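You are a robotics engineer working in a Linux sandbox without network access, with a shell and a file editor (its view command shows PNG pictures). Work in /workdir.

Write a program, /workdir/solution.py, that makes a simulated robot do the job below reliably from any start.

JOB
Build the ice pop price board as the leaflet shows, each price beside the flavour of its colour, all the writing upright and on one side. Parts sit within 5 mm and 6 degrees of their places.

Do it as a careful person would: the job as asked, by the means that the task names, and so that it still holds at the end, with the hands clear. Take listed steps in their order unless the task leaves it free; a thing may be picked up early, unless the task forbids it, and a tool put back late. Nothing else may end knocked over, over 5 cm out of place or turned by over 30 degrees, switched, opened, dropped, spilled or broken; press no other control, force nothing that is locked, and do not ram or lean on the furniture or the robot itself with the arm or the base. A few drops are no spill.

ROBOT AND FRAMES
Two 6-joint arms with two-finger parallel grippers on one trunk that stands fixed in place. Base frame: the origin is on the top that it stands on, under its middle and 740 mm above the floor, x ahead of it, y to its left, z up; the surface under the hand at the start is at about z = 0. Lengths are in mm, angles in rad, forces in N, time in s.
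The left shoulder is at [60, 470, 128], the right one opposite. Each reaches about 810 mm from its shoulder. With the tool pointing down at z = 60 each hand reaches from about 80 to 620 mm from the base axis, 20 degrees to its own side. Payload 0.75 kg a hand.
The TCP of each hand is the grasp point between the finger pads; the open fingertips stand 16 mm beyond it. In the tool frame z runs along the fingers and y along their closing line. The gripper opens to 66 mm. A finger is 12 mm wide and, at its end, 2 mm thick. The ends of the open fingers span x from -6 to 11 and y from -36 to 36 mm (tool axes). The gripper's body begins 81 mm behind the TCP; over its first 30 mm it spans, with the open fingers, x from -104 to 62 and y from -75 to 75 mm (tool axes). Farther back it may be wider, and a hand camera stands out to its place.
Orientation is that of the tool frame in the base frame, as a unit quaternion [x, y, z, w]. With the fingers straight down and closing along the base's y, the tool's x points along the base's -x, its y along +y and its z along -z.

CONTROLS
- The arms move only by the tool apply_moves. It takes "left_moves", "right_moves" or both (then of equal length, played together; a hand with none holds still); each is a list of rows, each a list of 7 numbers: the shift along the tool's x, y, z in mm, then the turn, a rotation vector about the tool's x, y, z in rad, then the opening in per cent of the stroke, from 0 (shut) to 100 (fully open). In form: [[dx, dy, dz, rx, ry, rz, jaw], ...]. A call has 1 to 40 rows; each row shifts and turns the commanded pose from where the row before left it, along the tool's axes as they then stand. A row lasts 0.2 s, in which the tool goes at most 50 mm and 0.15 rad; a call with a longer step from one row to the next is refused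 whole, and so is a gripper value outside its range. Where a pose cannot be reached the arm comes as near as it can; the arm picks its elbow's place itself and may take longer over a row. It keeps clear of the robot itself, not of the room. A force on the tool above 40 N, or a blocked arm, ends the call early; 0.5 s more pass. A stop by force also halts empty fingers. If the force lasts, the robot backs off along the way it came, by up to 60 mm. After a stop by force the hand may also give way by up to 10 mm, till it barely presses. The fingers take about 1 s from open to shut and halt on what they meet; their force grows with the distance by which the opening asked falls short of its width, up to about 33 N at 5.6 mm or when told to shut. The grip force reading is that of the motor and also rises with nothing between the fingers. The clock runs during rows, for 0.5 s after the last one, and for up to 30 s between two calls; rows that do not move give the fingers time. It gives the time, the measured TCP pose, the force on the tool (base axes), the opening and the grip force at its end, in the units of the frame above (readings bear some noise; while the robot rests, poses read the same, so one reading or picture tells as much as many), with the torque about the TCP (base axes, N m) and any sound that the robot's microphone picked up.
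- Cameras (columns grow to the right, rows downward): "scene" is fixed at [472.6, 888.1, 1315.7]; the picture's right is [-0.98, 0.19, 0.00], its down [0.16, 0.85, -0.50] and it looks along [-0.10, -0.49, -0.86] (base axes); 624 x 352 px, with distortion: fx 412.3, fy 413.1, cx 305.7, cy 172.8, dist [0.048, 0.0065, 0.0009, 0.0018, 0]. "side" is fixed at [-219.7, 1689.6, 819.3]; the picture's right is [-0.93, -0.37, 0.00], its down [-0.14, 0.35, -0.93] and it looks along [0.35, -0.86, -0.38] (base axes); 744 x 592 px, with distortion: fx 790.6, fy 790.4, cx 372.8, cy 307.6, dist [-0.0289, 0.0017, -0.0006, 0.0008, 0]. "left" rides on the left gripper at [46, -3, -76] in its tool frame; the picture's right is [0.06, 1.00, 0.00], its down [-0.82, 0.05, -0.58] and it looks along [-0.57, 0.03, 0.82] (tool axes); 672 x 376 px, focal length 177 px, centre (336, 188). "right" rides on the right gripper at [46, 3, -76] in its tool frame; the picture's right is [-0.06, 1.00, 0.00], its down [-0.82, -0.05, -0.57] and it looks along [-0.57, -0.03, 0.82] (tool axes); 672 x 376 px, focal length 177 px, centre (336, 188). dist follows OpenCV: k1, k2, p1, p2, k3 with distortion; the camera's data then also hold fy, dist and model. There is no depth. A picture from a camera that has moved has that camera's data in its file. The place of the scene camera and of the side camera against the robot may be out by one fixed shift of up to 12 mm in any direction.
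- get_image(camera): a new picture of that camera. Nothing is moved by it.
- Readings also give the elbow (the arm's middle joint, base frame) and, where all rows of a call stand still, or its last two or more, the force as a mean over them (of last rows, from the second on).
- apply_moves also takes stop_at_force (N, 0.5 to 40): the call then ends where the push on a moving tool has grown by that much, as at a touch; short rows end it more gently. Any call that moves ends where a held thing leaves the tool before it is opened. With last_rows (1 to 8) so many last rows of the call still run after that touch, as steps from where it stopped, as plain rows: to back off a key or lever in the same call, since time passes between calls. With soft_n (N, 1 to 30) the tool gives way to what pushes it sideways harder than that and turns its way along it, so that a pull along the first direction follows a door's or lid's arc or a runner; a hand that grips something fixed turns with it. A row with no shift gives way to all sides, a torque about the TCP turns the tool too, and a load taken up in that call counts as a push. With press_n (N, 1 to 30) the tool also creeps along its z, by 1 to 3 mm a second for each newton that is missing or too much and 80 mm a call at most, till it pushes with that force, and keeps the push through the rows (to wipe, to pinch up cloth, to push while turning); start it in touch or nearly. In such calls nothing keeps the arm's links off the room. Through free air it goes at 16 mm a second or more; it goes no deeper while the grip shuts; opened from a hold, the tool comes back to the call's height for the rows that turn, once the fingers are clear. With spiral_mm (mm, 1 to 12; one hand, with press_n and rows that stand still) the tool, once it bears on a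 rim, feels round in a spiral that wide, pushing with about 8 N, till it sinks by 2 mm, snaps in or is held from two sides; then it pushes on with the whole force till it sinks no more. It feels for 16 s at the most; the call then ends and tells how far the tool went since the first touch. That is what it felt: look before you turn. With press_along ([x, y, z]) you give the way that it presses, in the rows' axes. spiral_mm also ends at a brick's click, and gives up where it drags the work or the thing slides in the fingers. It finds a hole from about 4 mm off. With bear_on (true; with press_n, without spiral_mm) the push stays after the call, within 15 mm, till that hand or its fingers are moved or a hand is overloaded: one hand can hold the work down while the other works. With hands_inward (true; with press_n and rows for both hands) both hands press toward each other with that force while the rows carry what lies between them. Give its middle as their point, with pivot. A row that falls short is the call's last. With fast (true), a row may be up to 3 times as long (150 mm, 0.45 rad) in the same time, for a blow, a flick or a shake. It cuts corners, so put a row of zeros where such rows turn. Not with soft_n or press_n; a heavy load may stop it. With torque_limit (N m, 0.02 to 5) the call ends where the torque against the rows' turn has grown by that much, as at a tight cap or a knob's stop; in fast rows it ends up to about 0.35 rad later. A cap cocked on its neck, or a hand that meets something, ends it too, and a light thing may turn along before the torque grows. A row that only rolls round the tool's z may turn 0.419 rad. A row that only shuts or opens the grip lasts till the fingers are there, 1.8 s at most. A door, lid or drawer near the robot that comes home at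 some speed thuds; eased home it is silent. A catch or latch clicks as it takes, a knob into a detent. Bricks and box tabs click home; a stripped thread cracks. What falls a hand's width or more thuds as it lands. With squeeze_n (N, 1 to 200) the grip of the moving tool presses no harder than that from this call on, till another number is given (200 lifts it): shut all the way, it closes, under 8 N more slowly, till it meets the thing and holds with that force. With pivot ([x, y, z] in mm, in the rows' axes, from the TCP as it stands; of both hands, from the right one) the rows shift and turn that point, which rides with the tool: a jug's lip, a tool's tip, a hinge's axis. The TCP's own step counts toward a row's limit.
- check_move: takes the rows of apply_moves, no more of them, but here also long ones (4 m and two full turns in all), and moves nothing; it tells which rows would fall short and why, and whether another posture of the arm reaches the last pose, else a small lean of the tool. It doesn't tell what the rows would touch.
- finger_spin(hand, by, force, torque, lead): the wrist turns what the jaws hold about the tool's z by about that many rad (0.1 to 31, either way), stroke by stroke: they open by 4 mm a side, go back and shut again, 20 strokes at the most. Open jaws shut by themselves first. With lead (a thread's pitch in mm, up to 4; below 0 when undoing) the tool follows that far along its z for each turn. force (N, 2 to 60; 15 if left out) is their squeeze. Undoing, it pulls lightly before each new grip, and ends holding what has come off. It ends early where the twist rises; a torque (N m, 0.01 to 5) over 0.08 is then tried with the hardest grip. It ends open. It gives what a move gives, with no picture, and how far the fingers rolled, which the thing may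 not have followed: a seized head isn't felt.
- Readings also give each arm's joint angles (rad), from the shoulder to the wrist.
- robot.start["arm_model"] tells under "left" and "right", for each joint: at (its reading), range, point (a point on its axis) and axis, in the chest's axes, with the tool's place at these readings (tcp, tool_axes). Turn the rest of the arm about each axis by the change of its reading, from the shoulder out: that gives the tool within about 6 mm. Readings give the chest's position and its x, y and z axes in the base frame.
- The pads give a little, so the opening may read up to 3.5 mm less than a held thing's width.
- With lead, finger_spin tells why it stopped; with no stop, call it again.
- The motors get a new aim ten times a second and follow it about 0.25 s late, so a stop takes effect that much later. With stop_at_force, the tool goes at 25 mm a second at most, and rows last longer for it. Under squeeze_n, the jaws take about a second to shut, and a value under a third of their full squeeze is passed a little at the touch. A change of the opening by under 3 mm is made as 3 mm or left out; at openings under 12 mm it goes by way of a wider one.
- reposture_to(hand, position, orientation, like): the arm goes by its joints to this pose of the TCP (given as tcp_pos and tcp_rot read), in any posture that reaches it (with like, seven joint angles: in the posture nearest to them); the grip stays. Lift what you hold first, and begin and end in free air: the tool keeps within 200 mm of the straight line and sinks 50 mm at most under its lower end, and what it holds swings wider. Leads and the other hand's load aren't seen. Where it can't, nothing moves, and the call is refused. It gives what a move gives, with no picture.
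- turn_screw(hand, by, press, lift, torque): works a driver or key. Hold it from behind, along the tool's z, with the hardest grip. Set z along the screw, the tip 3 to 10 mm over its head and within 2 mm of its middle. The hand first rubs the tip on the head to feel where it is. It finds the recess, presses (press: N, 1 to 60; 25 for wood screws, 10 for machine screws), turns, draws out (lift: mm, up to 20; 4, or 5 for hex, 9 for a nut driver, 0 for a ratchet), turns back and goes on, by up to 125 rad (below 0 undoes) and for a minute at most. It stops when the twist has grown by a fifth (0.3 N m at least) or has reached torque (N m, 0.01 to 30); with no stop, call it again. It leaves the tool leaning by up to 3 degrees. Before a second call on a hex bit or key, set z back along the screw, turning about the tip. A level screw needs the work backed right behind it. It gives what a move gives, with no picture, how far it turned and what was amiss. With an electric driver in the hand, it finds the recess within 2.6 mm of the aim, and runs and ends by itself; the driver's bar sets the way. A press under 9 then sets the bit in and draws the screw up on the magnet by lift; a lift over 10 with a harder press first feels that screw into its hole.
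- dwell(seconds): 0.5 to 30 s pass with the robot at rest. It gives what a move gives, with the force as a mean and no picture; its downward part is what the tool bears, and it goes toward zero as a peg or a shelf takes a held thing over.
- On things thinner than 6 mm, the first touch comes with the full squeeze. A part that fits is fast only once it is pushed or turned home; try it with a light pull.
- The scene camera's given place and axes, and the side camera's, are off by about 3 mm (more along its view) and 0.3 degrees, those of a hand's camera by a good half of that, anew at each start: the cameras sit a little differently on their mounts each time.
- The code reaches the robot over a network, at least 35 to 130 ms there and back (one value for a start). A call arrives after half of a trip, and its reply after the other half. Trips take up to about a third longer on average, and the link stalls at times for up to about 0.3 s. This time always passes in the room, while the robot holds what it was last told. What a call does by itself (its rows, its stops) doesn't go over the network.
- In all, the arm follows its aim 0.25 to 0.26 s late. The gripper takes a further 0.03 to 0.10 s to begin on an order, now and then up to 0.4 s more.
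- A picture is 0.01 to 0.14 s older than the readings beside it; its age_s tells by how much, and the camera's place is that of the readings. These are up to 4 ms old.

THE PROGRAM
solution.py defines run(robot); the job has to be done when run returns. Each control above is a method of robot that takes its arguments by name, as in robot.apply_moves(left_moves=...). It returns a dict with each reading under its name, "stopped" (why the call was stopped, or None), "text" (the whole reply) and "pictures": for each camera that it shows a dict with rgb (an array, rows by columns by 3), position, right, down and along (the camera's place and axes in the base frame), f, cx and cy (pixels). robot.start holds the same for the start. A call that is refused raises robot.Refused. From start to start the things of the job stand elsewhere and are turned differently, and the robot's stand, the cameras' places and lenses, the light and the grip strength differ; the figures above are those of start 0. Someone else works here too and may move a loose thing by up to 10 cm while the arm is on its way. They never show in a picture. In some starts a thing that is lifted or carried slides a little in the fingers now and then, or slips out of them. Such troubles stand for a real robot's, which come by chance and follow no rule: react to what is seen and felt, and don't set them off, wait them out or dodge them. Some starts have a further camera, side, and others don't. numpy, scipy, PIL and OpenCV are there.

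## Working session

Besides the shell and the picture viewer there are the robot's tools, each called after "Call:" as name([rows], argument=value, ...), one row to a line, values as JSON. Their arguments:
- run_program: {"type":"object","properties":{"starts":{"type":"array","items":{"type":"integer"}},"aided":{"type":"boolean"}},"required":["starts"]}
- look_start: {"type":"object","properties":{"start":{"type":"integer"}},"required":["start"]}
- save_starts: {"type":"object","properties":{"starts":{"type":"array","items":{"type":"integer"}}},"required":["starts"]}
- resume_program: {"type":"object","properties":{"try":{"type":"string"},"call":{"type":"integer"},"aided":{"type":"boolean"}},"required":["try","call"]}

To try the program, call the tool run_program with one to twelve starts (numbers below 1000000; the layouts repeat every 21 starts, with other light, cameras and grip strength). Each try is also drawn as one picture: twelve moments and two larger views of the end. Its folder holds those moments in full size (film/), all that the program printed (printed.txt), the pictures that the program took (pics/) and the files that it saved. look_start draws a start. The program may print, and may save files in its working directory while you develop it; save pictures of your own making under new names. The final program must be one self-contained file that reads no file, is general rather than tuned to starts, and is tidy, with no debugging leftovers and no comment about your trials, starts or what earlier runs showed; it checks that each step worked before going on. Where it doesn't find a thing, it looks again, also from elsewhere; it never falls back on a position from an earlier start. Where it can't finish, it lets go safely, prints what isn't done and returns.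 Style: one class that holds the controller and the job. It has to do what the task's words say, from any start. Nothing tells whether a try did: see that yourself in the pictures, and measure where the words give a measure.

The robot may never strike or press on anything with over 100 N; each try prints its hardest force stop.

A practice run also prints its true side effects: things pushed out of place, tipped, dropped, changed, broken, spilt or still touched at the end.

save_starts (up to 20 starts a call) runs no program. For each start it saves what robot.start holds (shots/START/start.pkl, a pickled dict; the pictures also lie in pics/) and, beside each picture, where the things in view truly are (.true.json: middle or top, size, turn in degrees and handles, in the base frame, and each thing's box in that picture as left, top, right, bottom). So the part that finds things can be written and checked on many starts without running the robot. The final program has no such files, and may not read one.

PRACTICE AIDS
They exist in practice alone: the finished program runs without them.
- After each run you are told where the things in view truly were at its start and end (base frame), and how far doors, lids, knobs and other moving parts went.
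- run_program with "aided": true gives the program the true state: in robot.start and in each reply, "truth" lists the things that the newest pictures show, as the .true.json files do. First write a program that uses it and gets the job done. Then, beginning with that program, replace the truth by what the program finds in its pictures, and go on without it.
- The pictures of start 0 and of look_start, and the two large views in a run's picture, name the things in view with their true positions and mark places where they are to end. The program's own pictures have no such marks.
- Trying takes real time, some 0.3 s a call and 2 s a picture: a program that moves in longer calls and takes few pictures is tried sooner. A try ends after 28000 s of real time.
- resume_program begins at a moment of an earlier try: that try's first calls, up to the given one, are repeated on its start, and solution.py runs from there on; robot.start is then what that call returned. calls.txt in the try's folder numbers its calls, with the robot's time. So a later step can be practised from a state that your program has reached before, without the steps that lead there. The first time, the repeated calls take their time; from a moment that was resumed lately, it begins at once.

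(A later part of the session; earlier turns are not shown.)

```bash
cd /workdir && cat src/5_seeing.py src/6_looking.py
```

```text
    # ------------------------------------------------------------ the filter

    def add_thing(self, name, kind, colour):
        size = len(self.covariance)
        self.covariance = block_diag(self.covariance, np.eye(6))
        thing = SimpleNamespace(name=name, kind=kind, colour=colour, slots=size + np.arange(6), pose=None, last_pose=None,
                                guess=None, holder=None, base=None, seat=None, misses=0, faces={}, writing=None, oriented=False)
        self.things.append(thing)
        return thing

    def riders(self, thing):
        return [other for other in self.things if other.base is thing]

    def believe(self, thing, pose, doubt):
        """Starts the estimate of the thing, and of what stands in it, anew at this pose and with this covariance."""
        for rider in self.riders(thing):
            self.believe(rider, pose @ rider.seat, SOCKET_DOUBT)
        thing.pose, thing.misses = pose, 0
        self.covariance[thing.slots] = self.covariance[:, thing.slots] = 0
        self.loosen(thing, doubt)

    def loosen(self, thing, doubt):
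        """Allows for a move of the thing, along with what stands in it."""
        group = [thing] + self.riders(thing)
        slots = np.concatenate([member.slots for member in group])
        carry = np.vstack([adjoint(inv(member.pose) @ thing.pose) for member in group])
        self.covariance[np.ix_(slots, slots)] += carry @ doubt @ carry.T

    def dismiss(self, thing):
        for member in [thing] + self.riders(thing):
            member.pose = member.holder = None

    def forget(self, thing):
        """Gives up the thing's place, but keeps in mind where that was."""
        for member in [thing] + self.riders(thing):
            if member.pose is not None:
                member.last_pose = self.pose(member)
        self.dismiss(thing)

    def snapshot(self):
        return SimpleNamespace(covariance=self.covariance.copy(), poses=[thing.pose for thing in self.things],
                               errors=[(arm.errors.copy(), arm.slop_at) for arm in self.arms.values()])

    def revert(self, snapshot):
        self.covariance = snapshot.covariance.copy()
        for thing, pose in zip(self.things, snapshot.poses):
            thing.pose = pose
        for arm, (errors, slop_at) in zip(self.arms.values(), snapshot.errors):
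            arm.errors, arm.slop_at = errors.copy(), slop_at

    def drift(self, hand, q):
        """The farther the arm comes, the less is known of the part of its error that changes."""
        arm = self.arms[hand]
        kept, slop = np.exp(-effort(q - arm.slop_at) / 250), arm.slots[SLOP]
        arm.errors[SLOP] *= kept
        self.covariance[slop] *= kept
        self.covariance[:, slop] *= kept
        self.covariance[slop, slop] += (1 - kept ** 2) * ARM_SIGMA[SLOP] ** 2
        arm.slop_at = q

    def camera(self, view, errors=None):
        errors = self.arms[view.hand].errors if errors is None else errors
        tool = true_links(view.hand, view.q[view.hand], errors)[2]
        return tool @ self.arms[view.hand].mount @ from_twist(errors[..., MOUNT])

    def expected(self, view, thing):
        """The thing's pose in the camera's frame, and how its twist depends on the filter's state."""
        def relative(errors):
            carrier = true_links(thing.holder, view.q[thing.holder], errors[thing.holder])[2] if thing.holder else np.eye(4)
            return inv(self.camera(view, errors[view.hand])) @ carrier @ thing.pose

        now = {hand: arm.errors for hand, arm in self.arms.items()}
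        pose, slopes = relative(now), np.zeros((6, len(self.covariance)))
        slopes[:, thing.slots] = np.eye(6)
        for hand in {view.hand, thing.holder} - {None}:
            nudged = relative({**now, hand: now[hand] + 1e-5 * np.eye(len(ARM_SIGMA))})
            slopes[:, self.arms[hand].slots] = twist(inv(pose) @ nudged).T / 1e-5
        return pose, slopes

    def scenery(self, view, without=None):
        """All known solids but one thing's, in the camera's frame."""
        solids = [ROBOT_STAND] + [self.body(hand, view.q[hand], view.gap[hand] + 2) for hand in HANDS]
        solids += [moved(self.pose(thing), BULK[thing.kind]) for thing in self.things
                   if thing.pose is not None and thing is not without]
        return moved(inv(self.camera(view)), np.concatenate(solids))

    def match(self, view, thing, doubt=0):
        """Fits the thing to the view, within what is known of it and some further doubt."""
        self.drift(view.hand, view.q[view.hand])
        view.camera = self.camera(view)
        relative, slopes = self.expected(view, thing)
        prior = slopes @ self.covariance @ slopes.T + MODEL_DOUBT + doubt
        fit = fit_edges(view, relative, thing, prior, self.scenery(view, thing), self.random)
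        if fit is None or fit.size < 6:
            return None
        fit.slopes, fit.prior = slopes, prior
        fit.good = fit.support > 0.6 and fit.change @ np.linalg.solve(prior, fit.change) < 30
        return fit

    def accept(self, fit):
        gain = self.covariance @ fit.slopes.T @ inv(fit.prior)
        self.covariance -= gain @ (fit.prior - inv(inv(fit.prior) + fit.information)) @ gain.T
        self.covariance = (self.covariance + self.covariance.T) / 2
        self.correct(gain @ fit.change)

    def correct(self, change):
        for arm in self.arms.values():
            arm.errors += change[arm.slots]
        for thing in self.things:
            if thing.pose is not None:
                thing.pose = thing.pose @ from_twist(change[thing.slots])

    def absorb(self, views, thing):
        """Updates the filter from each view in which the thing, or what stands in it, shows as expected; gives the
        share of those."""
        good = seen = 0
        for view in views:
            for member in self.riders(thing) + [thing]:
                fit = self.match(view, member)
                if fit:
                    seen += 1
                    if fit.good:
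                        good += 1
                        self.accept(fit)
        return good / max(seen, 1)

    # ------------------------------------------------------------ detecting things

    def picture(self, hand):
        picture, arm = self.robot.get_image(camera=hand)["pictures"][hand], self.arms[hand]
        arm.q = joint_angles(hand, read_camera(picture) @ inv(arm.mount))
        table = table_colour(picture["rgb"], arm.tint)
        arm.tint = table / table[1] if arm.tint is None else arm.tint
        return SimpleNamespace(
            hand=hand, q={name: self.arms[name].q for name in HANDS}, gap={name: self.arms[name].gap for name in HANDS},
            image=((picture["rgb"] / 255) ** 2.2).astype(np.float32), colours=colour_bits(picture["rgb"], table),
            focal=picture["f"], centre=np.array([picture["cx"], picture["cy"]]) - 0.5)

    def agreement(self, views, thing, count=None):
        """The share of the thing's outline that is found in the views, or in the first so many that show it."""
        fits = list(islice(filter(None, (self.match(view, thing) for view in views)), count))
        return sum(fit.support * fit.size for fit in fits) / (sum(fit.size for fit in fits) + 10)

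    def seats(self, thing):
        """Poses in the foot and the block into which the thing may have fallen."""
        if not has_fallen(thing):
            return []
        seats = [self.foot.pose @ self.seat_of(thing)]
        if thing.kind == "post" and self.block.pose is not None:
            seats += [self.block.pose @ frame((x, 0, BLOCK_TOP)) for x in BLOCK_SOCKETS]
        return [seat for seat in seats if norm((seat - thing.last_pose)[:2, 3]) < 25]

    def candidates(self, views, thing, area=TABLE_AREA):
        """Poses at which the colours in these views suit a thing whose place isn't known, best first, each with
        whether it is off the table."""
        fallen = has_fallen(thing)
        bare = [other for other in (self.foot, self.block) if other.pose is not None and fallen and thing.colour != "brown"]
        bare_solids = np.concatenate([ROOM[:0]] + [moved(other.pose, BULK[other.kind]) for other in bare])
        for view in views:
            self.drift(view.hand, view.q[view.hand])
            view.camera = self.camera(view)
            view.votes = votes(view, thing.colour, *(moved(inv(view.camera), solids) for solids in (self.solids(bare), bare_solids)))
        ways = product(RESTS[thing.kind], (False, True)) if fallen else [(RESTS[thing.kind][0], False)]
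        found = [(merit - 0.1 * loose, pose, loose) for rest, loose in ways
                 for merit, pose in likely_poses(views, thing, rest, area, self.obstacles(), self.random, loose)]
        return [entry[1:] for entry in sorted(found, key=lambda entry: -entry[0])]

    def suppose(self, views, thing, pose, loose):
        """Takes the thing to be about at this pose, and gives the views with the nearest first."""
        tilt = 0.1 if loose else 0.001
        height = 4 if loose else 0.45 if has_fallen(thing) else 0.05
        self.believe(thing, pose, doubt_of((7, 7, height), (tilt, tilt, 0.08), table_axes(pose)))
        return sorted(views, key=lambda view: norm(self.camera(view)[:3, 3] - pose[:3, 3]))

    def guesses(self, views, thing, area=TABLE_AREA):
        """Where the thing may be, the likeliest first: how well its edges bear it out, the pose, and whether that is off
        the table."""
        found, saved, taken = [], self.snapshot(), self.obstacles()[1:]
        for pose, loose in [(seat, False) for seat in self.seats(thing)] + self.candidates(views, thing, area):
            if thing.kind not in GRIPS and thing.last_pose is not None and pose[:3, 0] @ thing.last_pose[:3, 0] < 0:
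                pose = pose @ HALF_TURN
            nearest = self.suppose(views, thing, pose, loose)
            if has_fallen(thing):
                self.absorb(nearest[:5], thing)
            score = self.agreement(nearest, thing, 8 if has_fallen(thing) else 5) - 0.06 * loose
            floating = loose and separation(moved(thing.pose, BULK[thing.kind])[None], taken)[0] > 8
            if not floating and depth_outside(taken, moved(thing.pose, marks(thing.kind).mean(0, keepdims=True)))[0] > 0:
                found.append((score, thing.pose, loose))
            self.revert(saved)
            if found and found[-1][0] > 0.85:
                break
        return sorted(found, key=lambda guess: -guess[0])

    def detect(self, views, thing, area=TABLE_AREA):
        """Whether the views bear out the likeliest pose of the thing, which is then believed."""
        for score, pose, loose in self.guesses(views, thing, area)[:1]:
            if score > 0.58 and self.absorb(self.suppose(views, thing, pose, loose), thing) > 0.4:
                return True
        self.dismiss(thing)
        return False

    def calibrate(self, views):
        """Finds the foot, and from its edges in all the views the arms' errors."""
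        start = best = self.snapshot()
        best_score = 0.5
        for first in views[::2] + views[1::2]:
            self.revert(start)
            for pose, _ in self.candidates([first], self.foot)[:1]:
                self.foot.pose, order = pose, [first] + [views[index] for index in self.random.permutation(len(views))]
                by_hand = [[view for view in order if view.hand == hand] for hand in (first.hand, OTHER[first.hand])]
                for _ in range(3):
                    self.covariance = start.covariance.copy()
                    pull = np.concatenate([-arm.errors / ARM_SIGMA ** 2 * (np.arange(30) < SLOP.start) for arm in self.arms.values()])
                    self.believe(self.foot, self.foot.pose, doubt_of((20, 20, 0.05), (0.001, 0.001, 0.08)))
                    self.absorb(by_hand[0] + by_hand[1], self.foot)
                    self.correct(self.covariance[:, :len(pull)] @ pull)
                score = min(self.agreement(some, self.foot) for some in by_hand) - sum(
                    norm(arm.errors / ARM_SIGMA) ** 2 for arm in self.arms.values()) / 1000
                if score > best_score:
                    best, best_score = self.snapshot(), score
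            if best_score > 0.86:
                break
        self.revert(best)
        if best is not start:
            self.turn_foot(views)
        return best is not start

    def turn_foot(self, views):
        """Turns the foot's frame so that its middle socket lies where the views show a hole."""
        spots = moved(self.foot.pose, np.array([(SOCKETS[1], 0, FOOT_TOP), (-SOCKETS[1], 0, FOOT_TOP)]))
        darker = 0
        for view in views:
            points = moved(inv(self.camera(view)), spots)
            if in_picture(view, points).all() and (cast(self.scenery(view), points)[0] > 0.98).all():
                darker += np.diff(np.log(sample(view.image, to_pixels(view, points)[None])[0].sum(1) + 0.01))[0]
        if darker < 0:
            self.believe(self.foot, self.foot.pose @ HALF_TURN, STANDING_DOUBT)
            self.absorb(views, self.foot)

    def turn_post(self, views, post):
        """Turns a fallen post's frame about its axis and, if it lies, end for end, as the views bear out best."""
        start, trials = self.snapshot(), []
        poses = post.pose @ np.array([np.eye(4), QUARTER_TURN, END_FOR_END, END_FOR_END @ QUARTER_TURN])
        for pose in poses[poses[:, 2, 2] > -0.7]:
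            self.believe(post, pose, doubt_of((1.5, 1.5, 10), (0.02, 0.02, 0.1)))
            self.absorb(views, post)
            trials.append((sum(fit.tally for fit in filter(None, (self.match(view, post) for view in views))), self.snapshot()))
            self.revert(start)
        self.revert(max(trials, key=lambda trial: trial[0])[1])

    def take_stock(self, views):
        """Seeks all that has not been found yet in these views."""
        if self.foot.pose is None and not self.calibrate(views):
            return
        if self.block.pose is None:
            self.detect(views, self.block)
        if self.leaflet.pose is None:
            self.detect(views, self.leaflet, area=((400, -700), (720, 700)))
        for thing in [self.headboard] + self.slats + self.tiles:
            if thing.pose is None and thing.last_pose is None:
                self.detect(views, thing)

    # ------------------------------------------------------------ looking

    def observe(self, hand):
        """Takes a picture and fits to it what it should show nearby, the surest things first."""
        view = self.picture(hand)
        view.confirmed = {}
        eye = self.camera(view)[:3, 3]
        near = [thing for thing in self.things if thing.pose is not None and thing is not self.leaflet
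                and norm(self.pose(thing)[:3, 3] - eye) < (600 if thing is self.foot else 420)]
        for thing in sorted(near, key=lambda thing: self.covariance[thing.slots[:3], thing.slots[:3]].sum()):
            fit = self.match(view, thing)
            if fit and fit.good:
                self.accept(fit)
                view.confirmed[thing.name], thing.misses = fit, 0
                self.read_faces(view, thing)
            elif fit and fit.size > 15 and fit.support < 0.4:
                thing.misses += 1
        return view

    def read_faces(self, view, thing):
        """Keeps the sharpest picture so far of each face that may bear writing."""
        for side in (-1, 1) if thing.kind in WRITING_FIELD and not thing.holder and not thing.base else ():
            relative = inv(self.camera(view)) @ self.pose(thing)
            face, sharpness = face_picture(view, relative, thing.kind, side, self.scenery(view, thing))
            if sharpness > thing.faces.get(side, (0.3, None))[0]:
                thing.faces[side] = sharpness, face

    def vantages(self, hand, points, subjects, facing, distance, keep_off):
        """Free poses of the tool from which its camera sees these points, best first, each with its merit. The
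        subjects hide nothing; facing is the side to look from (one or more directions) or None."""
        arm, count, middle = self.arms[hand], 2500, points.mean(0)
        heading, lean, roll, right, down, reach = self.random.uniform(
            (-np.pi, -1.2, -0.5, -0.6, -0.6, 0.9), (np.pi, 0.7, 0.5, 0.6, 0.1, 2), (count, 6)).T[..., None]
        cameras = frame(middle, heading * Z) @ DOWN @ frame(turn=lean * Y) @ frame(turn=roll * X) @ arm.mount
        cameras[:, :3, 3] = middle
        cameras = cameras @ frame(-unit(right * X + down * Y + Z) * reach * distance)
        q = self.joints(hand, cameras @ inv(arm.mount))
        keep = (spare(q) > 0.08) & (cameras[:, 2, 3] > 110)
        if not keep.any():
            return []
        cameras, q, reach = cameras[keep], q[keep], reach[keep, 0]
        eyes, seen = cameras[:, :3, 3], moved(inv(cameras), points)
        visible = (abs(seen[..., :2]) < seen[..., 2:] * (1.6, 0.95)).all(2)
        visible &= cast(moved(inv(arm.mount), hand_shape(arm.gap + 2)), seen.reshape(-1, 3))[0].reshape(visible.shape) > 1
        screens = np.concatenate([self.solids(subjects), ROBOT_STAND, self.body(OTHER[hand], self.arms[OTHER[hand]].q)])
        for index, point in enumerate(points):
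            visible[:, index] &= cast(screens - point, eyes - point)[0] > 1
        frontal = 1 if facing is None else (unit(eyes - middle) @ np.atleast_2d(facing).T).max(1).clip(0, 0.8) / 0.8
        merits = visible.mean(1) ** 2 * frontal / reach / (1 + effort(q - arm.q) / 5000)
        best = np.argsort(-merits)[:150]
        obstacles = np.concatenate([self.obstacles(), self.unknown(), self.other_arm(hand), keep_off])
        best = best[(self.room(hand, q[best], obstacles).min(0) > 24) & (merits[best] > 0.08)]
        return [(merits[index], hand, q[index]) for index in best[:4]]

    def face_toward(self, points, subjects=(), facing=None, distance=150, keep_off=ROOM):
        """Takes an empty hand to where its camera sees these points well. Gives that hand, or None."""
        hands = self.free_hands()
        options = [option for hand in hands for option in self.vantages(hand, points, subjects, facing, distance, keep_off)]
        return next((hand for _, hand, q in sorted(options, key=lambda option: -option[0]) if self.go(hand, q)), None)

    def look_at(self, points, subjects=(), facing=None, distance=150):
        """A view of these points, or None if no camera gets there even with the arms out of each other's way."""
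        hand = self.face_toward(points, subjects, facing, distance)
        if hand is None:
            self.park_all()
            hand = self.face_toward(points, subjects, facing, distance)
        return hand and self.observe(hand)

    def examine(self, thing, facing=None, tries=2):
        """Whether a close look, or a second one, shows the thing where it is believed to be."""
        for _ in range(tries):
            points = moved(self.pose(thing), marks(thing.kind))
            view = self.look_at(points, [thing], facing, max(150, 0.7 * norm(np.ptp(points, axis=0))))
            if view and thing.name in view.confirmed:
                return True
        return False

    # ------------------------------------------------------------ finding things

    def survey_table(self):
        """Looks over the whole table with both hands, and seeks all that has not been found."""
        self.park_all()
        self.survey = []
        for hand in self.free_hands():
            self.set_opening(hand, STROKE)
            for spot in SURVEY:
                if self.go(hand, self.joints(hand, frame(self.random.normal(size=3) * (4, 4, 0)) @ stand_pose(hand, *spot))):
                    self.survey.append(self.picture(hand))
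            self.park(hand)
        self.take_stock(self.survey)
        if all(thing.pose is not None for thing in (self.foot, self.block, self.leaflet)):
            self.clutter = CLUTTER

    def blind_spots(self, views):
        """Places on the table, those first that these views show worst."""
        (near, right), (far, left) = TABLE_AREA
        spots = np.mgrid[near + 40:far - 40:60, right + 60:left:60, 20:21].reshape(3, -1).T
        spots = spots[depth_outside(self.obstacles(), spots) > 15]
        cover = norm(spots - 300 * X, axis=1) / 600
        for view in views:
            points = moved(inv(self.camera(view)), spots)
            shown = in_picture(view, points, 25) & (cast(self.scenery(view), points)[0] > 1)
            cover += shown * (300 / norm(points, axis=1)) ** 2
        return spots[np.argsort(cover)]

    def look_round(self, thing):
        """Close pictures from both sides of where the thing is guessed to be."""
        points = moved(thing.guess, marks(thing.kind))
        length = thing.guess[:3, 2 if thing.kind == "post" else 0]
        across, views = unit(np.cross(length + 0.2 * X * abs(length[2]), Z)), []
        for side in (-1, 1):
            hand = self.face_toward(points, (), unit(Z + side * across), max(160, 0.7 * norm(np.ptp(points, axis=0))))
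            views += [self.picture(hand)] if hand else []
        return views

    def recognise(self, views, thing, searched, area=TABLE_AREA):
        """Whether the thing is found in these views, to which close ones are added of its likeliest place that isn't
        among the searched ones yet."""
        for score, thing.guess, _ in self.guesses(views, thing, area) if views else ():
            middle = moved(thing.guess, marks(thing.kind)).mean(0)
            if score > 0.3 and sum(norm(middle - spot) < 40 for spot in searched) < 1 + (score > 0.58):
                break
        else:
            return False
        searched.append(middle)
        views[:0] = self.look_round(thing)
        if self.detect(views, thing, (middle[:2] - 110, middle[:2] + 110)):
            if thing.kind == "post":
                self.turn_post(views[:6], thing)
            if self.examine(thing):
                return True
        self.dismiss(thing)
        return False

    def seek(self, thing):
        """Finds a thing that isn't where it was thought to be: round its last place, then all over the table."""
        self.forget(thing)
        if thing.oriented and -1 in thing.faces:
            thing.writing = max(thing.faces[-1], thing.writing or (0, None), key=lambda face: face[0])
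        thing.base, thing.guess, thing.faces, thing.oriented, views, searched = None, None, {}, False, [], []
        for hand in self.free_hands():
            self.set_opening(hand, STROKE)
        if thing.last_pose is not None:
            middle = moved(thing.last_pose, marks(thing.kind)).mean(0) * (1, 1, 0) + 20 * Z
            for size, sides in ((80, (X, Y, -X, -Y)), (150, (X + Y, Y - X, -X - Y, X - Y))):
                views += filter(None, [self.look_at(middle + solid(size, size, (0, 0))[:4], (), unit(side + 1.5 * Z), 160 + size)
                                       for side in sides])
                if self.recognise(views, thing, searched, (middle[:2] - size - 140, middle[:2] + size + 140)):
                    return
            self.survey_table()
        views += self.survey
        blind = np.full((1, 3), np.inf)
        for _ in range(6):
            if self.recognise(views, thing, searched):
                return
            for _ in range(2):
                spots = self.blind_spots(views)
                spot = spots[(norm(spots[:, None] - blind, axis=2).min(1) > 100).argmax()]
                blind = np.vstack([blind, spot])
                views += filter(None, [self.look_at(spot + solid(40, 40, (0, 0))[:4], distance=240)])
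        raise RuntimeError(f"the {thing.name} is nowhere to be seen")

    def locate(self, thing):
        """Makes sure of where the thing is."""
        if thing.pose is not None:
            self.loosen(thing, doubt_of((1.5, 1.5, 0), (0, 0, 0.015), table_axes(thing.pose)))
            if self.examine(thing):
                return
        if thing.base is not None:
            self.locate(thing.base)
            if thing.pose is not None and self.examine(thing):
                return
        self.seek(thing)

    def turn_frame(self, thing, turn):
        """Renames the thing's axes by a half turn that leaves its shape as it is."""
        carry = adjoint(inv(turn))
        thing.pose = thing.pose @ turn
        self.covariance[thing.slots] = carry @ self.covariance[thing.slots]
        self.covariance[:, thing.slots] = self.covariance[:, thing.slots] @ carry.T
        step = int(turn[2, 2])
        thing.faces = {side * int(turn[1, 1]): (sharpness, face[::step, ::step]) for side, (sharpness, face) in thing.faces.items()}

    def inks(self, thing):
        """For each side (-1 or 1 along y) how much it shows of writing; a middling value if it hasn't been seen."""
        return {side: ink(thing.faces[side][1]) if side in thing.faces else 0.04 for side in (-1, 1)}

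    def is_oriented(self, thing):
        return thing.oriented or thing.kind not in WRITING_FIELD

    def orient(self, thing):
        """Looks at the faces until it is clear which one bears the writing, and makes that the front. A thing that may
        have tumbled is oriented only once its writing has been compared with how it looked at first."""
        def sharp():
            return [side for side, (sharpness, _) in thing.faces.items() if sharpness > 0.45]

        pose = self.pose(thing)
        length, _, low, high = WRITING_FIELD[thing.kind]
        field = moved(pose, solid(length, 0, (low, high)))
        for _ in range(4):
            inks = self.inks(thing)
            if len(sharp()) == 2 or any(inks[side] > 0.1 for side in sharp()):
                break
            sides = [side for side in (-1, 1) if side not in sharp() and side * pose[2, 1] > -0.6]
            sides = [side for side in sides if inks[side] > 0.045] or sides
            if sides and not self.look_at(field, [thing], np.outer(sides, pose[:3, 1])) and -sides[0] not in sharp() + sides:
                self.look_at(field, [thing], -sides[0] * pose[:3, 1])
        inks = self.inks(thing)
        if inks[1] > inks[-1]:
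            self.turn_frame(thing, HALF_TURN)
        if thing.writing is None or thing.kind == "headboard":
            thing.oriented = max(inks.values()) > 1.6 * min(inks.values())
        elif -1 in sharp() and max(inks.values()) > 0.045:
            sharpness, face = thing.faces[-1]
            upright, inverted = (likeness(face[::step, ::step], thing.writing[1]) for step in (1, -1))
            thing.oriented = sharpness > 0.8 or (abs(upright - inverted) > 0.12 and max(upright, inverted) > 0.5)
            if inverted > upright + 0.05 * pose[2, 2]:
                self.turn_frame(thing, UPSIDE_DOWN)
        elif abs(pose[2, 2]) < 0.5 and thing.pose[:3, 0] @ thing.last_pose[:3, 0] < 0:
            self.turn_frame(thing, UPSIDE_DOWN)
```

```bash
cd /workdir && cat src/7_handling.py; cat src/dev.py
```

```text
    # ------------------------------------------------------------ planning grasps

    def strain(self, hand, tools, costs, heights, obstacles=None, openings=0, ways=None):
        """Adds to the costs how hard it is to come to each tool pose from these heights above it, or along these ways;
        infinite where it can't be done. What is like an attempt that has failed costs more."""
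        costs = costs + np.zeros(len(tools))
        some = np.nonzero(np.isfinite(costs))[0]
        if not len(some):
            return costs
        for failed in [tool for other, tool in filter(None, self.failures) if other == hand]:
            costs += 8 * np.exp(-norm(twist(inv(failed) @ tools) / (80, 80, 80, 0.5, 0.5, 0.5), axis=1) ** 2)
        ways = upward(tools) if ways is None else ways
        q = self.joints(hand, frame(np.multiply.outer(heights, ways[some])) @ tools[some])
        least = spare(q).min(0)
        costs[some] += np.where(least > 0.04, np.maximum(0.35 - least, 0) * 8, np.inf)
        openings = (openings + np.zeros(len(tools)))[some]
        for opening in set(openings) if obstacles is not None else ():
            near = np.isfinite(costs[some]) & (openings == opening)
            if near.any():
                own, room = self.room(hand, q[:, near].reshape(-1, 6), obstacles, gap=opening).reshape(2, len(heights), -1).min(1)
                tight = np.maximum(8 - room, 0) * 0.4 + np.maximum(30 - own, 0) * 0.2
                costs[some[near]] += np.where(np.minimum(own, room) > 2.5, tight, np.inf)
        return costs

    def holds(self, hand, thing, without=()):
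        """The grasps in which this hand has the thing or can take it."""
        if thing.holder:
            held = np.array([self.arms[thing.holder].grasp], GRASP).view(np.recarray)
            held.tool = inv(thing.pose)
            return priced(held, [0 if hand == thing.holder else np.inf])
        options = grasps(thing.kind, bool(self.failures))
        tools = thing.pose @ options.taking
        sound = (abs(tools[:, 2, 1]) < 0.8) & ((options.lean == 0) | (thing.pose[2, 3] < 60))
        return priced(options, self.strain(hand, tools, np.where(sound, options.cost, np.inf), (0, 15, 35, APPROACH),
                                           self.obstacles(without), options.opening))

    def place_strain(self, hand, thing, options):
        """The costs of the grasps with that of putting the thing in its place: one row for each way round that it fits."""
        (release, entry), rows = self.levels(thing), []
        room = self.obstacles([thing]), options.width + 9
        for turn in (np.eye(4), HALF_TURN)[:1 + (thing.kind == "post")]:
            tools = self.goal(thing) @ turn @ options.tool
            costs = np.where(from_above(options), options.cost, np.inf)
            costs = self.strain(hand, tools, costs, (release, (release + entry) / 2, entry, entry + 25), *room)
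            for depth in (20, 40) if release else ():
                costs += np.isinf(self.strain(hand, tools, costs, [max(0, release - depth)], *room))
            rows.append(costs)
        return np.array(rows)

    def plan_direct(self, thing, holds):
        """A plan is a cost, the hand and grasp to take the thing with, and what is then done with it on the way to its
        place: here nothing."""
        plans = [NO_PLAN]
        for hand, options in holds.items():
            options = priced(options, self.place_strain(hand, thing, options).min(0))
            plans += [(grasp.cost, hand, grasp, None) for grasp in options[:1]]
        return cheapest(plans)

    def free_spots(self, thing, rest):
        """Poses in which the thing rests in this way on a free part of the table, with room to look at writing that
        hasn't been read."""
        shape = BULK[thing.kind]
        if not self.is_oriented(thing):
            shape = np.concatenate([shape, [solid(10, (-70, 0), (0, ROW_HEIGHT))]])
        poses = from_twist(self.random.uniform((40, -450, 0, 0, 0, -np.pi), (560, 450, 0, 0, 0, np.pi), (4000, 6))) @ rest
        return poses[separation(moved(poses, shape), self.obstacles([thing])[1:]) > 22][:500]

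    def plan_relay(self, thing, holds, finals):
        """The plan in which the thing is stood on the table, to be taken anew in one of the final grasps."""
        def best(entries, poses, obstacles=None):
            costs = np.array([self.strain(hand, poses @ grasp.tool, grasp.cost, (0, 30, APPROACH), obstacles, grasp.width + 16)
                              for hand, grasp in entries])
            return costs.min(0), costs.argmin(0)

        first = [(hand, grasp) for hand, options in holds.items() for grasp in options[from_above(options)][:20]]
        second = [(hand, grasp) for hand, options in finals.items() for grasp in options[:20]]
        if not first or not second or thing.kind == "post":
            return NO_PLAN
        obstacles, poses = self.obstacles([thing]), self.free_spots(thing, np.eye(4))
        if not len(poses):
            return NO_PLAN
        poses = poses[np.argsort(best(first, poses)[0] + best(second, poses)[0])[:40]]
        (setting, chosen), (taking, _) = (best(leg, poses, obstacles) for leg in (first, second))
        index = (setting + taking).argmin()
        return setting[index] + taking[index] + 5, *first[chosen[index]], partial(self.set_down, thing, poses[index])

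    def plan_handover(self, thing, holds, finals):
        """The plan in which the other hand takes the thing over in the air, if it can in one of the final grasps."""
        def swept(tools, gap):
            """The solids of a hand at each of these poses and on its way back from it."""
            return moved(tools, np.concatenate([hand_shape(gap) - back * Z for back in (0, 30)]))

        plans, obstacles = [NO_PLAN], np.concatenate([self.obstacles([thing]), self.unknown()])
        for giver, taker in OTHER.items():
            first = holds[giver][holds[giver].opening > holds[giver].width + 10][:100] if not thing.holder else holds[giver]
            others = takeovers(thing.kind)
            second = np.concatenate([finals[taker][:60], priced(others, others.cost + 12)[:40]]).view(np.recarray)
            takers = swept(second.tool, second.opening.max())
            second.cost += np.where(separation(takers, BULK[thing.kind]) > 4, 0, np.inf)
            room = np.array([separation(takers, swept(grasp.tool, grasp.width + 10), 16.0) for grasp in first]).reshape(-1, len(second))
            pairs = first.cost[:, None] + second.cost + np.where(room > 5, (16 - room) * 0.5, np.inf)
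            tools = frame(self.random.uniform((120, -250, 130), (450, 250, 350), (8000, 3)), self.random.uniform(-3, 3, (8000, 1)) * Z)
            tools = tools @ DOWN @ frame(turn=self.random.normal(size=(8000, 3)) * (0.7, 0.7, 0))
            tools = tools[spare(self.joints(giver, tools)) > 0.2]
            for index in np.argsort(pairs, None)[:min(40, np.isfinite(pairs).sum())]:
                held, grasp = first[index // len(second)], second[index % len(second)]
                poses, costs = tools @ inv(held.tool), pairs.flat[index] + tools[:, 2, 3] / 200
                ends = {giver: tools, taker: poses @ grasp.tool}
                for room in (None, obstacles):
                    for hand, end in ends.items():
                        costs = self.strain(hand, end, costs, (0, HANDOVER_WAY), room, STROKE, -end[:, :3, 2])
                    costs[np.argsort(costs)[60:]] = np.inf
                for best in np.argsort(costs)[:np.isfinite(costs).sum()]:
                    arms = [self.body(hand, self.joints(hand, end[best])) for hand, end in ends.items()]
                    clearances = [separation(arms[0][None, :4], arms[1]), separation(arms[1][None, :4], arms[0]),
                                  separation(moved(poses[best], BULK[thing.kind])[None], obstacles)]
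                    if min(clearances) > 30:
                        plans.append((costs[best] + 10, giver, held, partial(self.hand_over, thing, grasp, poses[best])))
                        break
        return cheapest(plans)

    def plan(self, thing):
        """The best plan for the thing. One whose writing is in doubt is first stood on the table to be looked at."""
        holds, oriented = {hand: self.holds(hand, thing) for hand in HANDS}, self.is_oriented(thing)
        plan = self.plan_direct(thing, holds) if oriented else NO_PLAN
        if plan[0] > 8:
            options = takeovers(thing.kind)
            finals = {hand: priced(options, self.place_strain(hand, thing, options).min(0)) for hand in HANDS}
            plan = cheapest([plan, self.plan_relay(thing, holds, finals)])
            if plan[0] > (20 if oriented else 99):
                plan = cheapest([plan, self.plan_handover(thing, holds, finals)])
        return plan

    # ------------------------------------------------------------ taking and setting down

    def check_loads(self, stopped):
        for hand, arm in self.arms.items():
            if arm.load and (arm.gap < arm.grasp.width - 4.5 or ("left the tool" in stopped and hand in stopped)):
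                thing, arm.load = arm.load, None
                self.forget(thing)
                raise RuntimeError(f"the {thing.name} has slipped out of the {hand} hand")

    def tool_for(self, thing, pose):
        """The pose of the tool that puts the held thing at this pose."""
        return pose @ inv(thing.pose)

    def rise(self, hand, height, way=Z):
        """Moves the tool straight up, or along the given way, as far as the arm reaches."""
        tools = frame(np.outer(np.linspace(0, height, 11), way)) @ self.tool(hand)
        reached = np.cumprod(spare(self.joints(hand, tools)) > -0.06).sum()
        self.glide(hand, tools[max(0, reached - 1)], free=False)

    def close_on(self, hand, thing, grasp):
        """Shuts the fingers on the thing and makes it this hand's load."""
        arm, miss = self.arms[hand], twist(inv(self.pose(thing) @ grasp.taking) @ self.tool(hand))
        self.set_opening(hand, 0)
        if not grasp.width - 4 < arm.gap < grasp.width + 3:
            thing.misses += 1
            self.set_opening(hand, max(grasp.opening, min(arm.gap + 8, STROKE)))
            raise RuntimeError(f"the fingers didn't close on the {thing.name} as they should")
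        if thing.holder:
            self.arms[thing.holder].load = None
        thing.holder, thing.base, arm.load, arm.grasp = hand, None, thing, grasp

        # The fingers centre the thing and line it up with their pads.
        hold = grasp.tool @ from_twist(miss * (1, 0, 1, 0, 1, 0))
        self.believe(thing, inv(hold), doubt_of((1.5, 0.3, 1.5), (0.008, 0.03, 0.008), hold))

    def pick(self, hand, thing, grasp):
        def tool(height):
            return frame(height * way) @ thing.pose @ grasp.taking

        way = upward(thing.pose @ grasp.taking)
        self.attempt = hand, tool(0)
        self.set_opening(hand, grasp.opening)
        self.travel(hand, tool(APPROACH), keep_off=self.body(hand, self.joints(hand, tool(0))))
        self.loosen(thing, doubt_of((1, 1, 0), (0, 0, 0.01), table_axes(thing.pose)))
        if thing.name not in self.observe(hand).confirmed:
            thing.misses += 1
            raise RuntimeError(f"the {thing.name} doesn't show where it was")
        if not self.failures and any(norm(other.pose[:3, 3] - tool(0)[:3, 3]) < 200 for other in self.strays()):
            raise RuntimeError(f"something near the {thing.name} doesn't show where it was")
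        self.glide(hand, tool(34))
        if self.settle(hand, tool(34), 1.8, 3) > 6:
            raise RuntimeError(f"the {hand} hand doesn't get to the {thing.name}")
        if not self.glide(hand, tool(0), free=False) and self.miss(hand, tool(0)) > 5:
            raise RuntimeError(f"the {hand} hand doesn't reach the {thing.name} in this way")
        if self.miss(hand, tool(0)) > 12 or self.settle(hand, tool(0), 2.5, 1, free=False) > 7:
            thing.misses += 1
            raise RuntimeError(f"something keeps the {hand} hand off the {thing.name}")
        self.close_on(hand, thing, grasp)
        self.rise(hand, LIFT, way)

    def check_grip(self, thing, observer=None):
        """Measures how the thing lies in the fingers, in which it may have slid."""
        hands = [hand for hand in (observer, thing.holder) if hand]
        for doubt in (1, 3, 8):
            self.loosen(thing, doubt_of(np.array([1.5, 0.05, 1.5]) * doubt, np.array([0.002, 0.03, 0.002]) * doubt, inv(thing.pose)))
            thing.misses = 0
            if any([thing.name in self.observe(hand).confirmed for hand in hands]) and not thing.misses:
                return
        if thing.misses >= len(hands):
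            raise RuntimeError(f"the {thing.name} doesn't show in the hand as it should")

    def let_go(self, thing, pose, doubt):
        """Opens the hand and lifts it off the thing, which is then expected at this pose."""
        hand, arm = thing.holder, self.arms[thing.holder]
        thing.holder = arm.load = None
        self.believe(thing, pose, doubt)
        self.set_opening(hand, arm.grasp.width + 14)
        self.rise(hand, max(60, (FOOT_TOP + PIN_TOP + 45 - self.tool(hand)[2, 3]) * (thing.base is not None)))

    def set_down(self, thing, pose):
        hand, tool = thing.holder, self.tool_for(thing, pose)
        self.attempt = hand, tool
        self.travel(hand, raised(tool, APPROACH), keep_off=self.body(hand, self.joints(hand, tool)))
        self.check_grip(thing)
        tool = self.tool_for(thing, pose)
        self.glide(hand, raised(tool, 8))
        self.settle(hand, raised(tool, 8), 2, 2)
        self.glide(hand, raised(tool, -1), free=False)
        self.let_go(thing, pose, STANDING_DOUBT)
        self.locate(thing)

    def hand_over(self, thing, grasp, pose):
        """Holds the thing at this pose, where the other hand takes it in the given grasp."""
        def tool(back):
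            return self.pose(thing) @ grasp.tool @ frame(-back * Z)

        giver, taker = thing.holder, OTHER[thing.holder]
        self.attempt = taker, pose @ grasp.tool
        self.set_opening(taker, grasp.opening)
        self.travel(giver, self.tool_for(thing, pose), keep_off=self.body(giver, self.joints(giver, self.tool_for(thing, pose))))
        if not self.go(taker, self.joints(taker, tool(HANDOVER_WAY))):
            raise RuntimeError(f"no free way for the {taker} arm")
        self.check_grip(thing, taker)
        self.glide(taker, tool(35))
        self.check_grip(thing, taker)
        if self.settle(taker, tool(30), 1.5, 4) > 5:
            raise RuntimeError(f"the {taker} hand doesn't get to the {thing.name}")
        self.glide(taker, tool(0), free=False)
        self.settle(taker, tool(0), 2, 2, free=False)
        self.close_on(taker, thing, grasp)
        self.set_opening(giver, self.arms[giver].grasp.width + 10)
        self.rise(giver, HANDOVER_WAY, -self.tool(giver)[:3, 2])
        self.check_grip(thing, giver)

    def put_aside(self, thing):
        """Sets the held thing down on a free part of the table, in any way in which it rests."""
        poses = np.concatenate([self.free_spots(thing, rest) for rest in RESTS[thing.kind]])
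        costs = self.strain(thing.holder, self.tool_for(thing, poses), 0, (0, 30, APPROACH), self.obstacles(), STROKE)
        if not np.isfinite(costs).any():
            raise RuntimeError(f"there is no room to set the {thing.name} down")
        self.set_down(thing, poses[costs.argmin()])

    def fetch(self, thing):
        """Gets the thing into a hand, held so that it can be put in its place."""
        for _ in range(7):
            if thing.kind in WRITING_FIELD and not thing.holder:
                self.orient(thing)
            cost, hand, grasp, detour = self.plan(thing)
            if np.isinf(cost):
                break
            if not thing.holder:
                self.pick(hand, thing, grasp)
            if not detour:
                return
            detour()
        raise RuntimeError(f"no grasp takes the {thing.name} to its place")


# ======== development logging
import pickle, time, os, traceback
LOG = open('log.txt', 'w', buffering=1)
def f1(v, n=1): return ' '.join('%.*f' % (n, x) for x in np.ravel(v))
def tw(P): e = twist(P); return f1(e[:3]) + ' | ' + f1(np.degrees(e[3:]))
class Wrap:
    def __init__(s, r): s.r = r; s.start = r.start; s.Refused = r.Refused; s.n = 0; s.t = 0; s.last = r.start; s.truth = None
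    def __getattr__(s, k):
        def call(**a):
            s.n += 1; o = getattr(s.r, k)(**a); s.t = o.get('time', s.t)
            if 'left_tcp_pos' in o: s.last = o
            if o.get('stopped') or o.get('heard'): LOG.write('   !! call %d %s %s\n' % (s.n, o.get('stopped'), o.get('heard')))
            for key in o:
                if 'reach' in key or 'short' in key: LOG.write('   !! call %d %s %s\n' % (s.n, key[:24], o[key]))
            if 'truth' in o: s.truth = o['truth']
            if k == 'get_image': s.rgb = o['pictures'][a['camera']]['rgb']
            return o
        return call
class Dev(PriceBoard):
    depth = 0; npic = 0; fits = None
    def log(s, *a): LOG.write('%5.0f c%d %s%s\n' % (s.robot.t, s.robot.n, ' ' * s.depth, ' '.join(map(str, a))))
    def picture(s, hand):
        v = super().picture(hand); s.npic += 1; v.n = s.npic; v.rgb = s.robot.rgb; return v
    def match(s, view, thing, doubt=0):
        f = super().match(view, thing, doubt)
        if f is not None and s.fits is not None: s.fits.append((thing, f))
        return f
    def state(s):
        ix = lambda t: None if t is None else [x.name for x in s.things].index(t.name)
        return dict(cov=s.covariance.astype(np.float32), arms={h: {**vars(a), 'load': ix(a.load), 'errors': a.errors.copy()} for h, a in s.arms.items()},
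                    things=[{**vars(t), 'base': ix(t.base), 'faces': dict(t.faces)} for t in s.things], posts=[ix(p) for p in s.posts])
    def observe(s, hand):
        s.fits = []; before = s.state(); v = super().observe(hand); fits, s.fits = s.fits, None
        im = cv2.resize(v.rgb, None, fx=2, fy=2, interpolation=cv2.INTER_CUBIC)
        for t, f in fits:
            for u, m, o in zip(f.edges.pixels, f.matched, f.edges.outline):
                cv2.circle(im, tuple(np.rint(((u + .5) * 2 - .5) * 16).astype(int)), 12, ((0, 255, 255) if f.good else (255, 160, 0)) if m else (255, 0, 0) if o else (128, 0, 255), -1, cv2.LINE_AA, 4)
        cv2.imwrite('o%03d.jpg' % v.n, im[..., ::-1], [1, 88])
        if KEEP: pickle.dump(dict(state=before, hand=hand, q=v.q, gap=v.gap, png=cv2.imencode('.png', v.rgb)[1], focal=v.focal, centre=v.centre), open('s%03d.pkl' % v.n, 'wb'))
        short = lambda t: ''.join(w[0] for w in t.name.split()) if ' ' in t.name else t.name[:4]
        s.log('pic', v.n, hand, 'ok', sum(f.good for t, f in fits), 'bad', *['%s:%.2f/%.0f/%.0f' % (short(t), f.support, f.size, f.change @ np.linalg.solve(f.prior, f.change)) for t, f in fits if not f.good],
              *['HELD %.2f/%.0f d %s' % (f.support, f.size, tw(from_twist(f.change))) for t, f in fits if t.holder])
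        return v
    def follow(s, hand, path, slack=0.002, free=True):
        a = s.arms[hand]; rec = dict(hand=hand, q0=a.q.copy(), aim0=a.aim.copy(), path=np.array(path), lag=a.lag.copy(), free=free, load=a.load and a.load.kind, slack=slack)
        ok = super().follow(hand, path, slack, free); MOVES.append({**rec, 'q': a.q.copy(), 'aim': a.aim.copy()})
        if len(path) < 12 or not free:
            T = true_links(hand, path[-1], s.arms[hand].errors)[2]; N = s.tool(hand); e = s.foot.pose[:3, :3].T @ (N[:3, 3] - T[:3, 3]) if s.foot.pose is not None else [0]
            s.log('  mv', hand[0], len(path), 'z %.0f miss' % N[2, 3], f1(e), '| %.1f' % np.degrees(norm(twist(inv(T) @ N)[3:])), 'F', f1(s.robot.last[hand + '_contact_force'], 0))
        return ok
    def check_grip(s, thing, observer=None):
        super().check_grip(thing, observer); a = s.arms[thing.holder]
        s.log('grip', tw(inv(a.grasp.tool) @ inv(thing.pose)), 'gap %.1f' % a.gap, 'to goal', tw(inv(s.goal(thing, s.height(thing))) @ s.pose(thing)), 'h %.1f' % s.height(thing))
    def height(s, thing): return s.pose(thing)[2, 3] - s.goal(thing)[2, 3]
    def lag_behind(s, thing, pose):
        r = super().lag_behind(thing, pose); s.log('DIP', thing.name, '%.1f' % r); return r
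    def is_seated(s, thing):
        thing.pose is None or s.log('SEAT', thing.name, tw(inv(s.foot.pose @ s.seat_of(thing)) @ thing.pose)); return super().is_seated(thing)
    def orient(s, thing):
        super().orient(thing); s.log('faces', thing.name, {k: (round(float(v[0]), 2), round(float(ink(v[1])), 3)) for k, v in thing.faces.items()}, thing.oriented, thing.writing and -1 in thing.faces and 'like %.2f %.2f ref %.2f' % (likeness(thing.faces[-1][1], thing.writing[1]), likeness(thing.faces[-1][1][::-1, ::-1], thing.writing[1]), thing.writing[0]))
    def recognise(s, views, thing, searched, area=TABLE_AREA):
        if KEEP: pickle.dump(dict(state=s.state(), thing=thing.name, area=area, views=[dict(hand=v.hand, q=v.q, gap=v.gap, png=cv2.imencode('.png', v.rgb)[1], focal=v.focal, centre=v.centre) for v in views], truth=s.robot.truth), open('r%03d.pkl' % s.npic, 'wb'))
        ok = super().recognise(views, thing, searched, area)
        if ok:
            c = moved(thing.pose, (BULK[thing.kind].min((0, 1)) + BULK[thing.kind].max((0, 1))) / 2); s.log('FOUND', thing.name, f1(c), 'x', f1(thing.pose[:3, 0], 2), 'z', f1(thing.pose[:3, 2], 2))
            if s.robot.truth: s.log('TRUE', min((t for t in s.robot.truth if 'centre' in t), key=lambda t: norm(t['centre'] - c)))
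        return ok
    def guesses(s, views, thing, area=TABLE_AREA):
        g = super().guesses(views, thing, area); s.log('guess', thing.name, *['%.2f%s(%s)' % (c, '~' * l, f1(moved(P, marks(thing.kind)).mean(0), 0)) for c, P, l in g[:3]]); return g
    def plan(s, thing):
        t0 = time.process_time(); p = super().plan(thing); s.log('plan %.1f' % p[0], p[1], p[3] and p[3].func.__name__, 'cpu %.0f' % (time.process_time() - t0)); return p
    def turn_frame(s, thing, turn):
        s.log('turn', thing.name, f1(np.diag(turn)[:3], 0)); super().turn_frame(thing, turn)
def traced(name):
    inner = getattr(Dev, name)
    def f(s, *a, **k):
        s.log(name.upper(), *[getattr(x, 'name', x if isinstance(x, str) else tw(x.tool) + ' lean %.0f open %.0f' % (x.lean, x.opening) if isinstance(x, np.record) else '') for x in a]); s.depth += 1
        try: return inner(s, *a, **k)
        except RuntimeError as e: s.log('TROUBLE', e); raise
        finally: s.depth -= 1
    setattr(Dev, name, f)
for n in 'install pick insert set_down seek survey_table let_go withdraw hand_over put_aside inspect recognise locate'.split(): traced(n)
KEEP = True; MOVES = []
def run(robot):
    b = Dev(Wrap(robot)); t0 = time.process_time()
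    try: b.build()
    except Exception: print(traceback.format_exc()[-700:])
    pickle.dump(MOVES, open('moves.pkl', 'wb')); b.log('END cpu %.0f' % (time.process_time() - t0), 'pics', b.npic)
```

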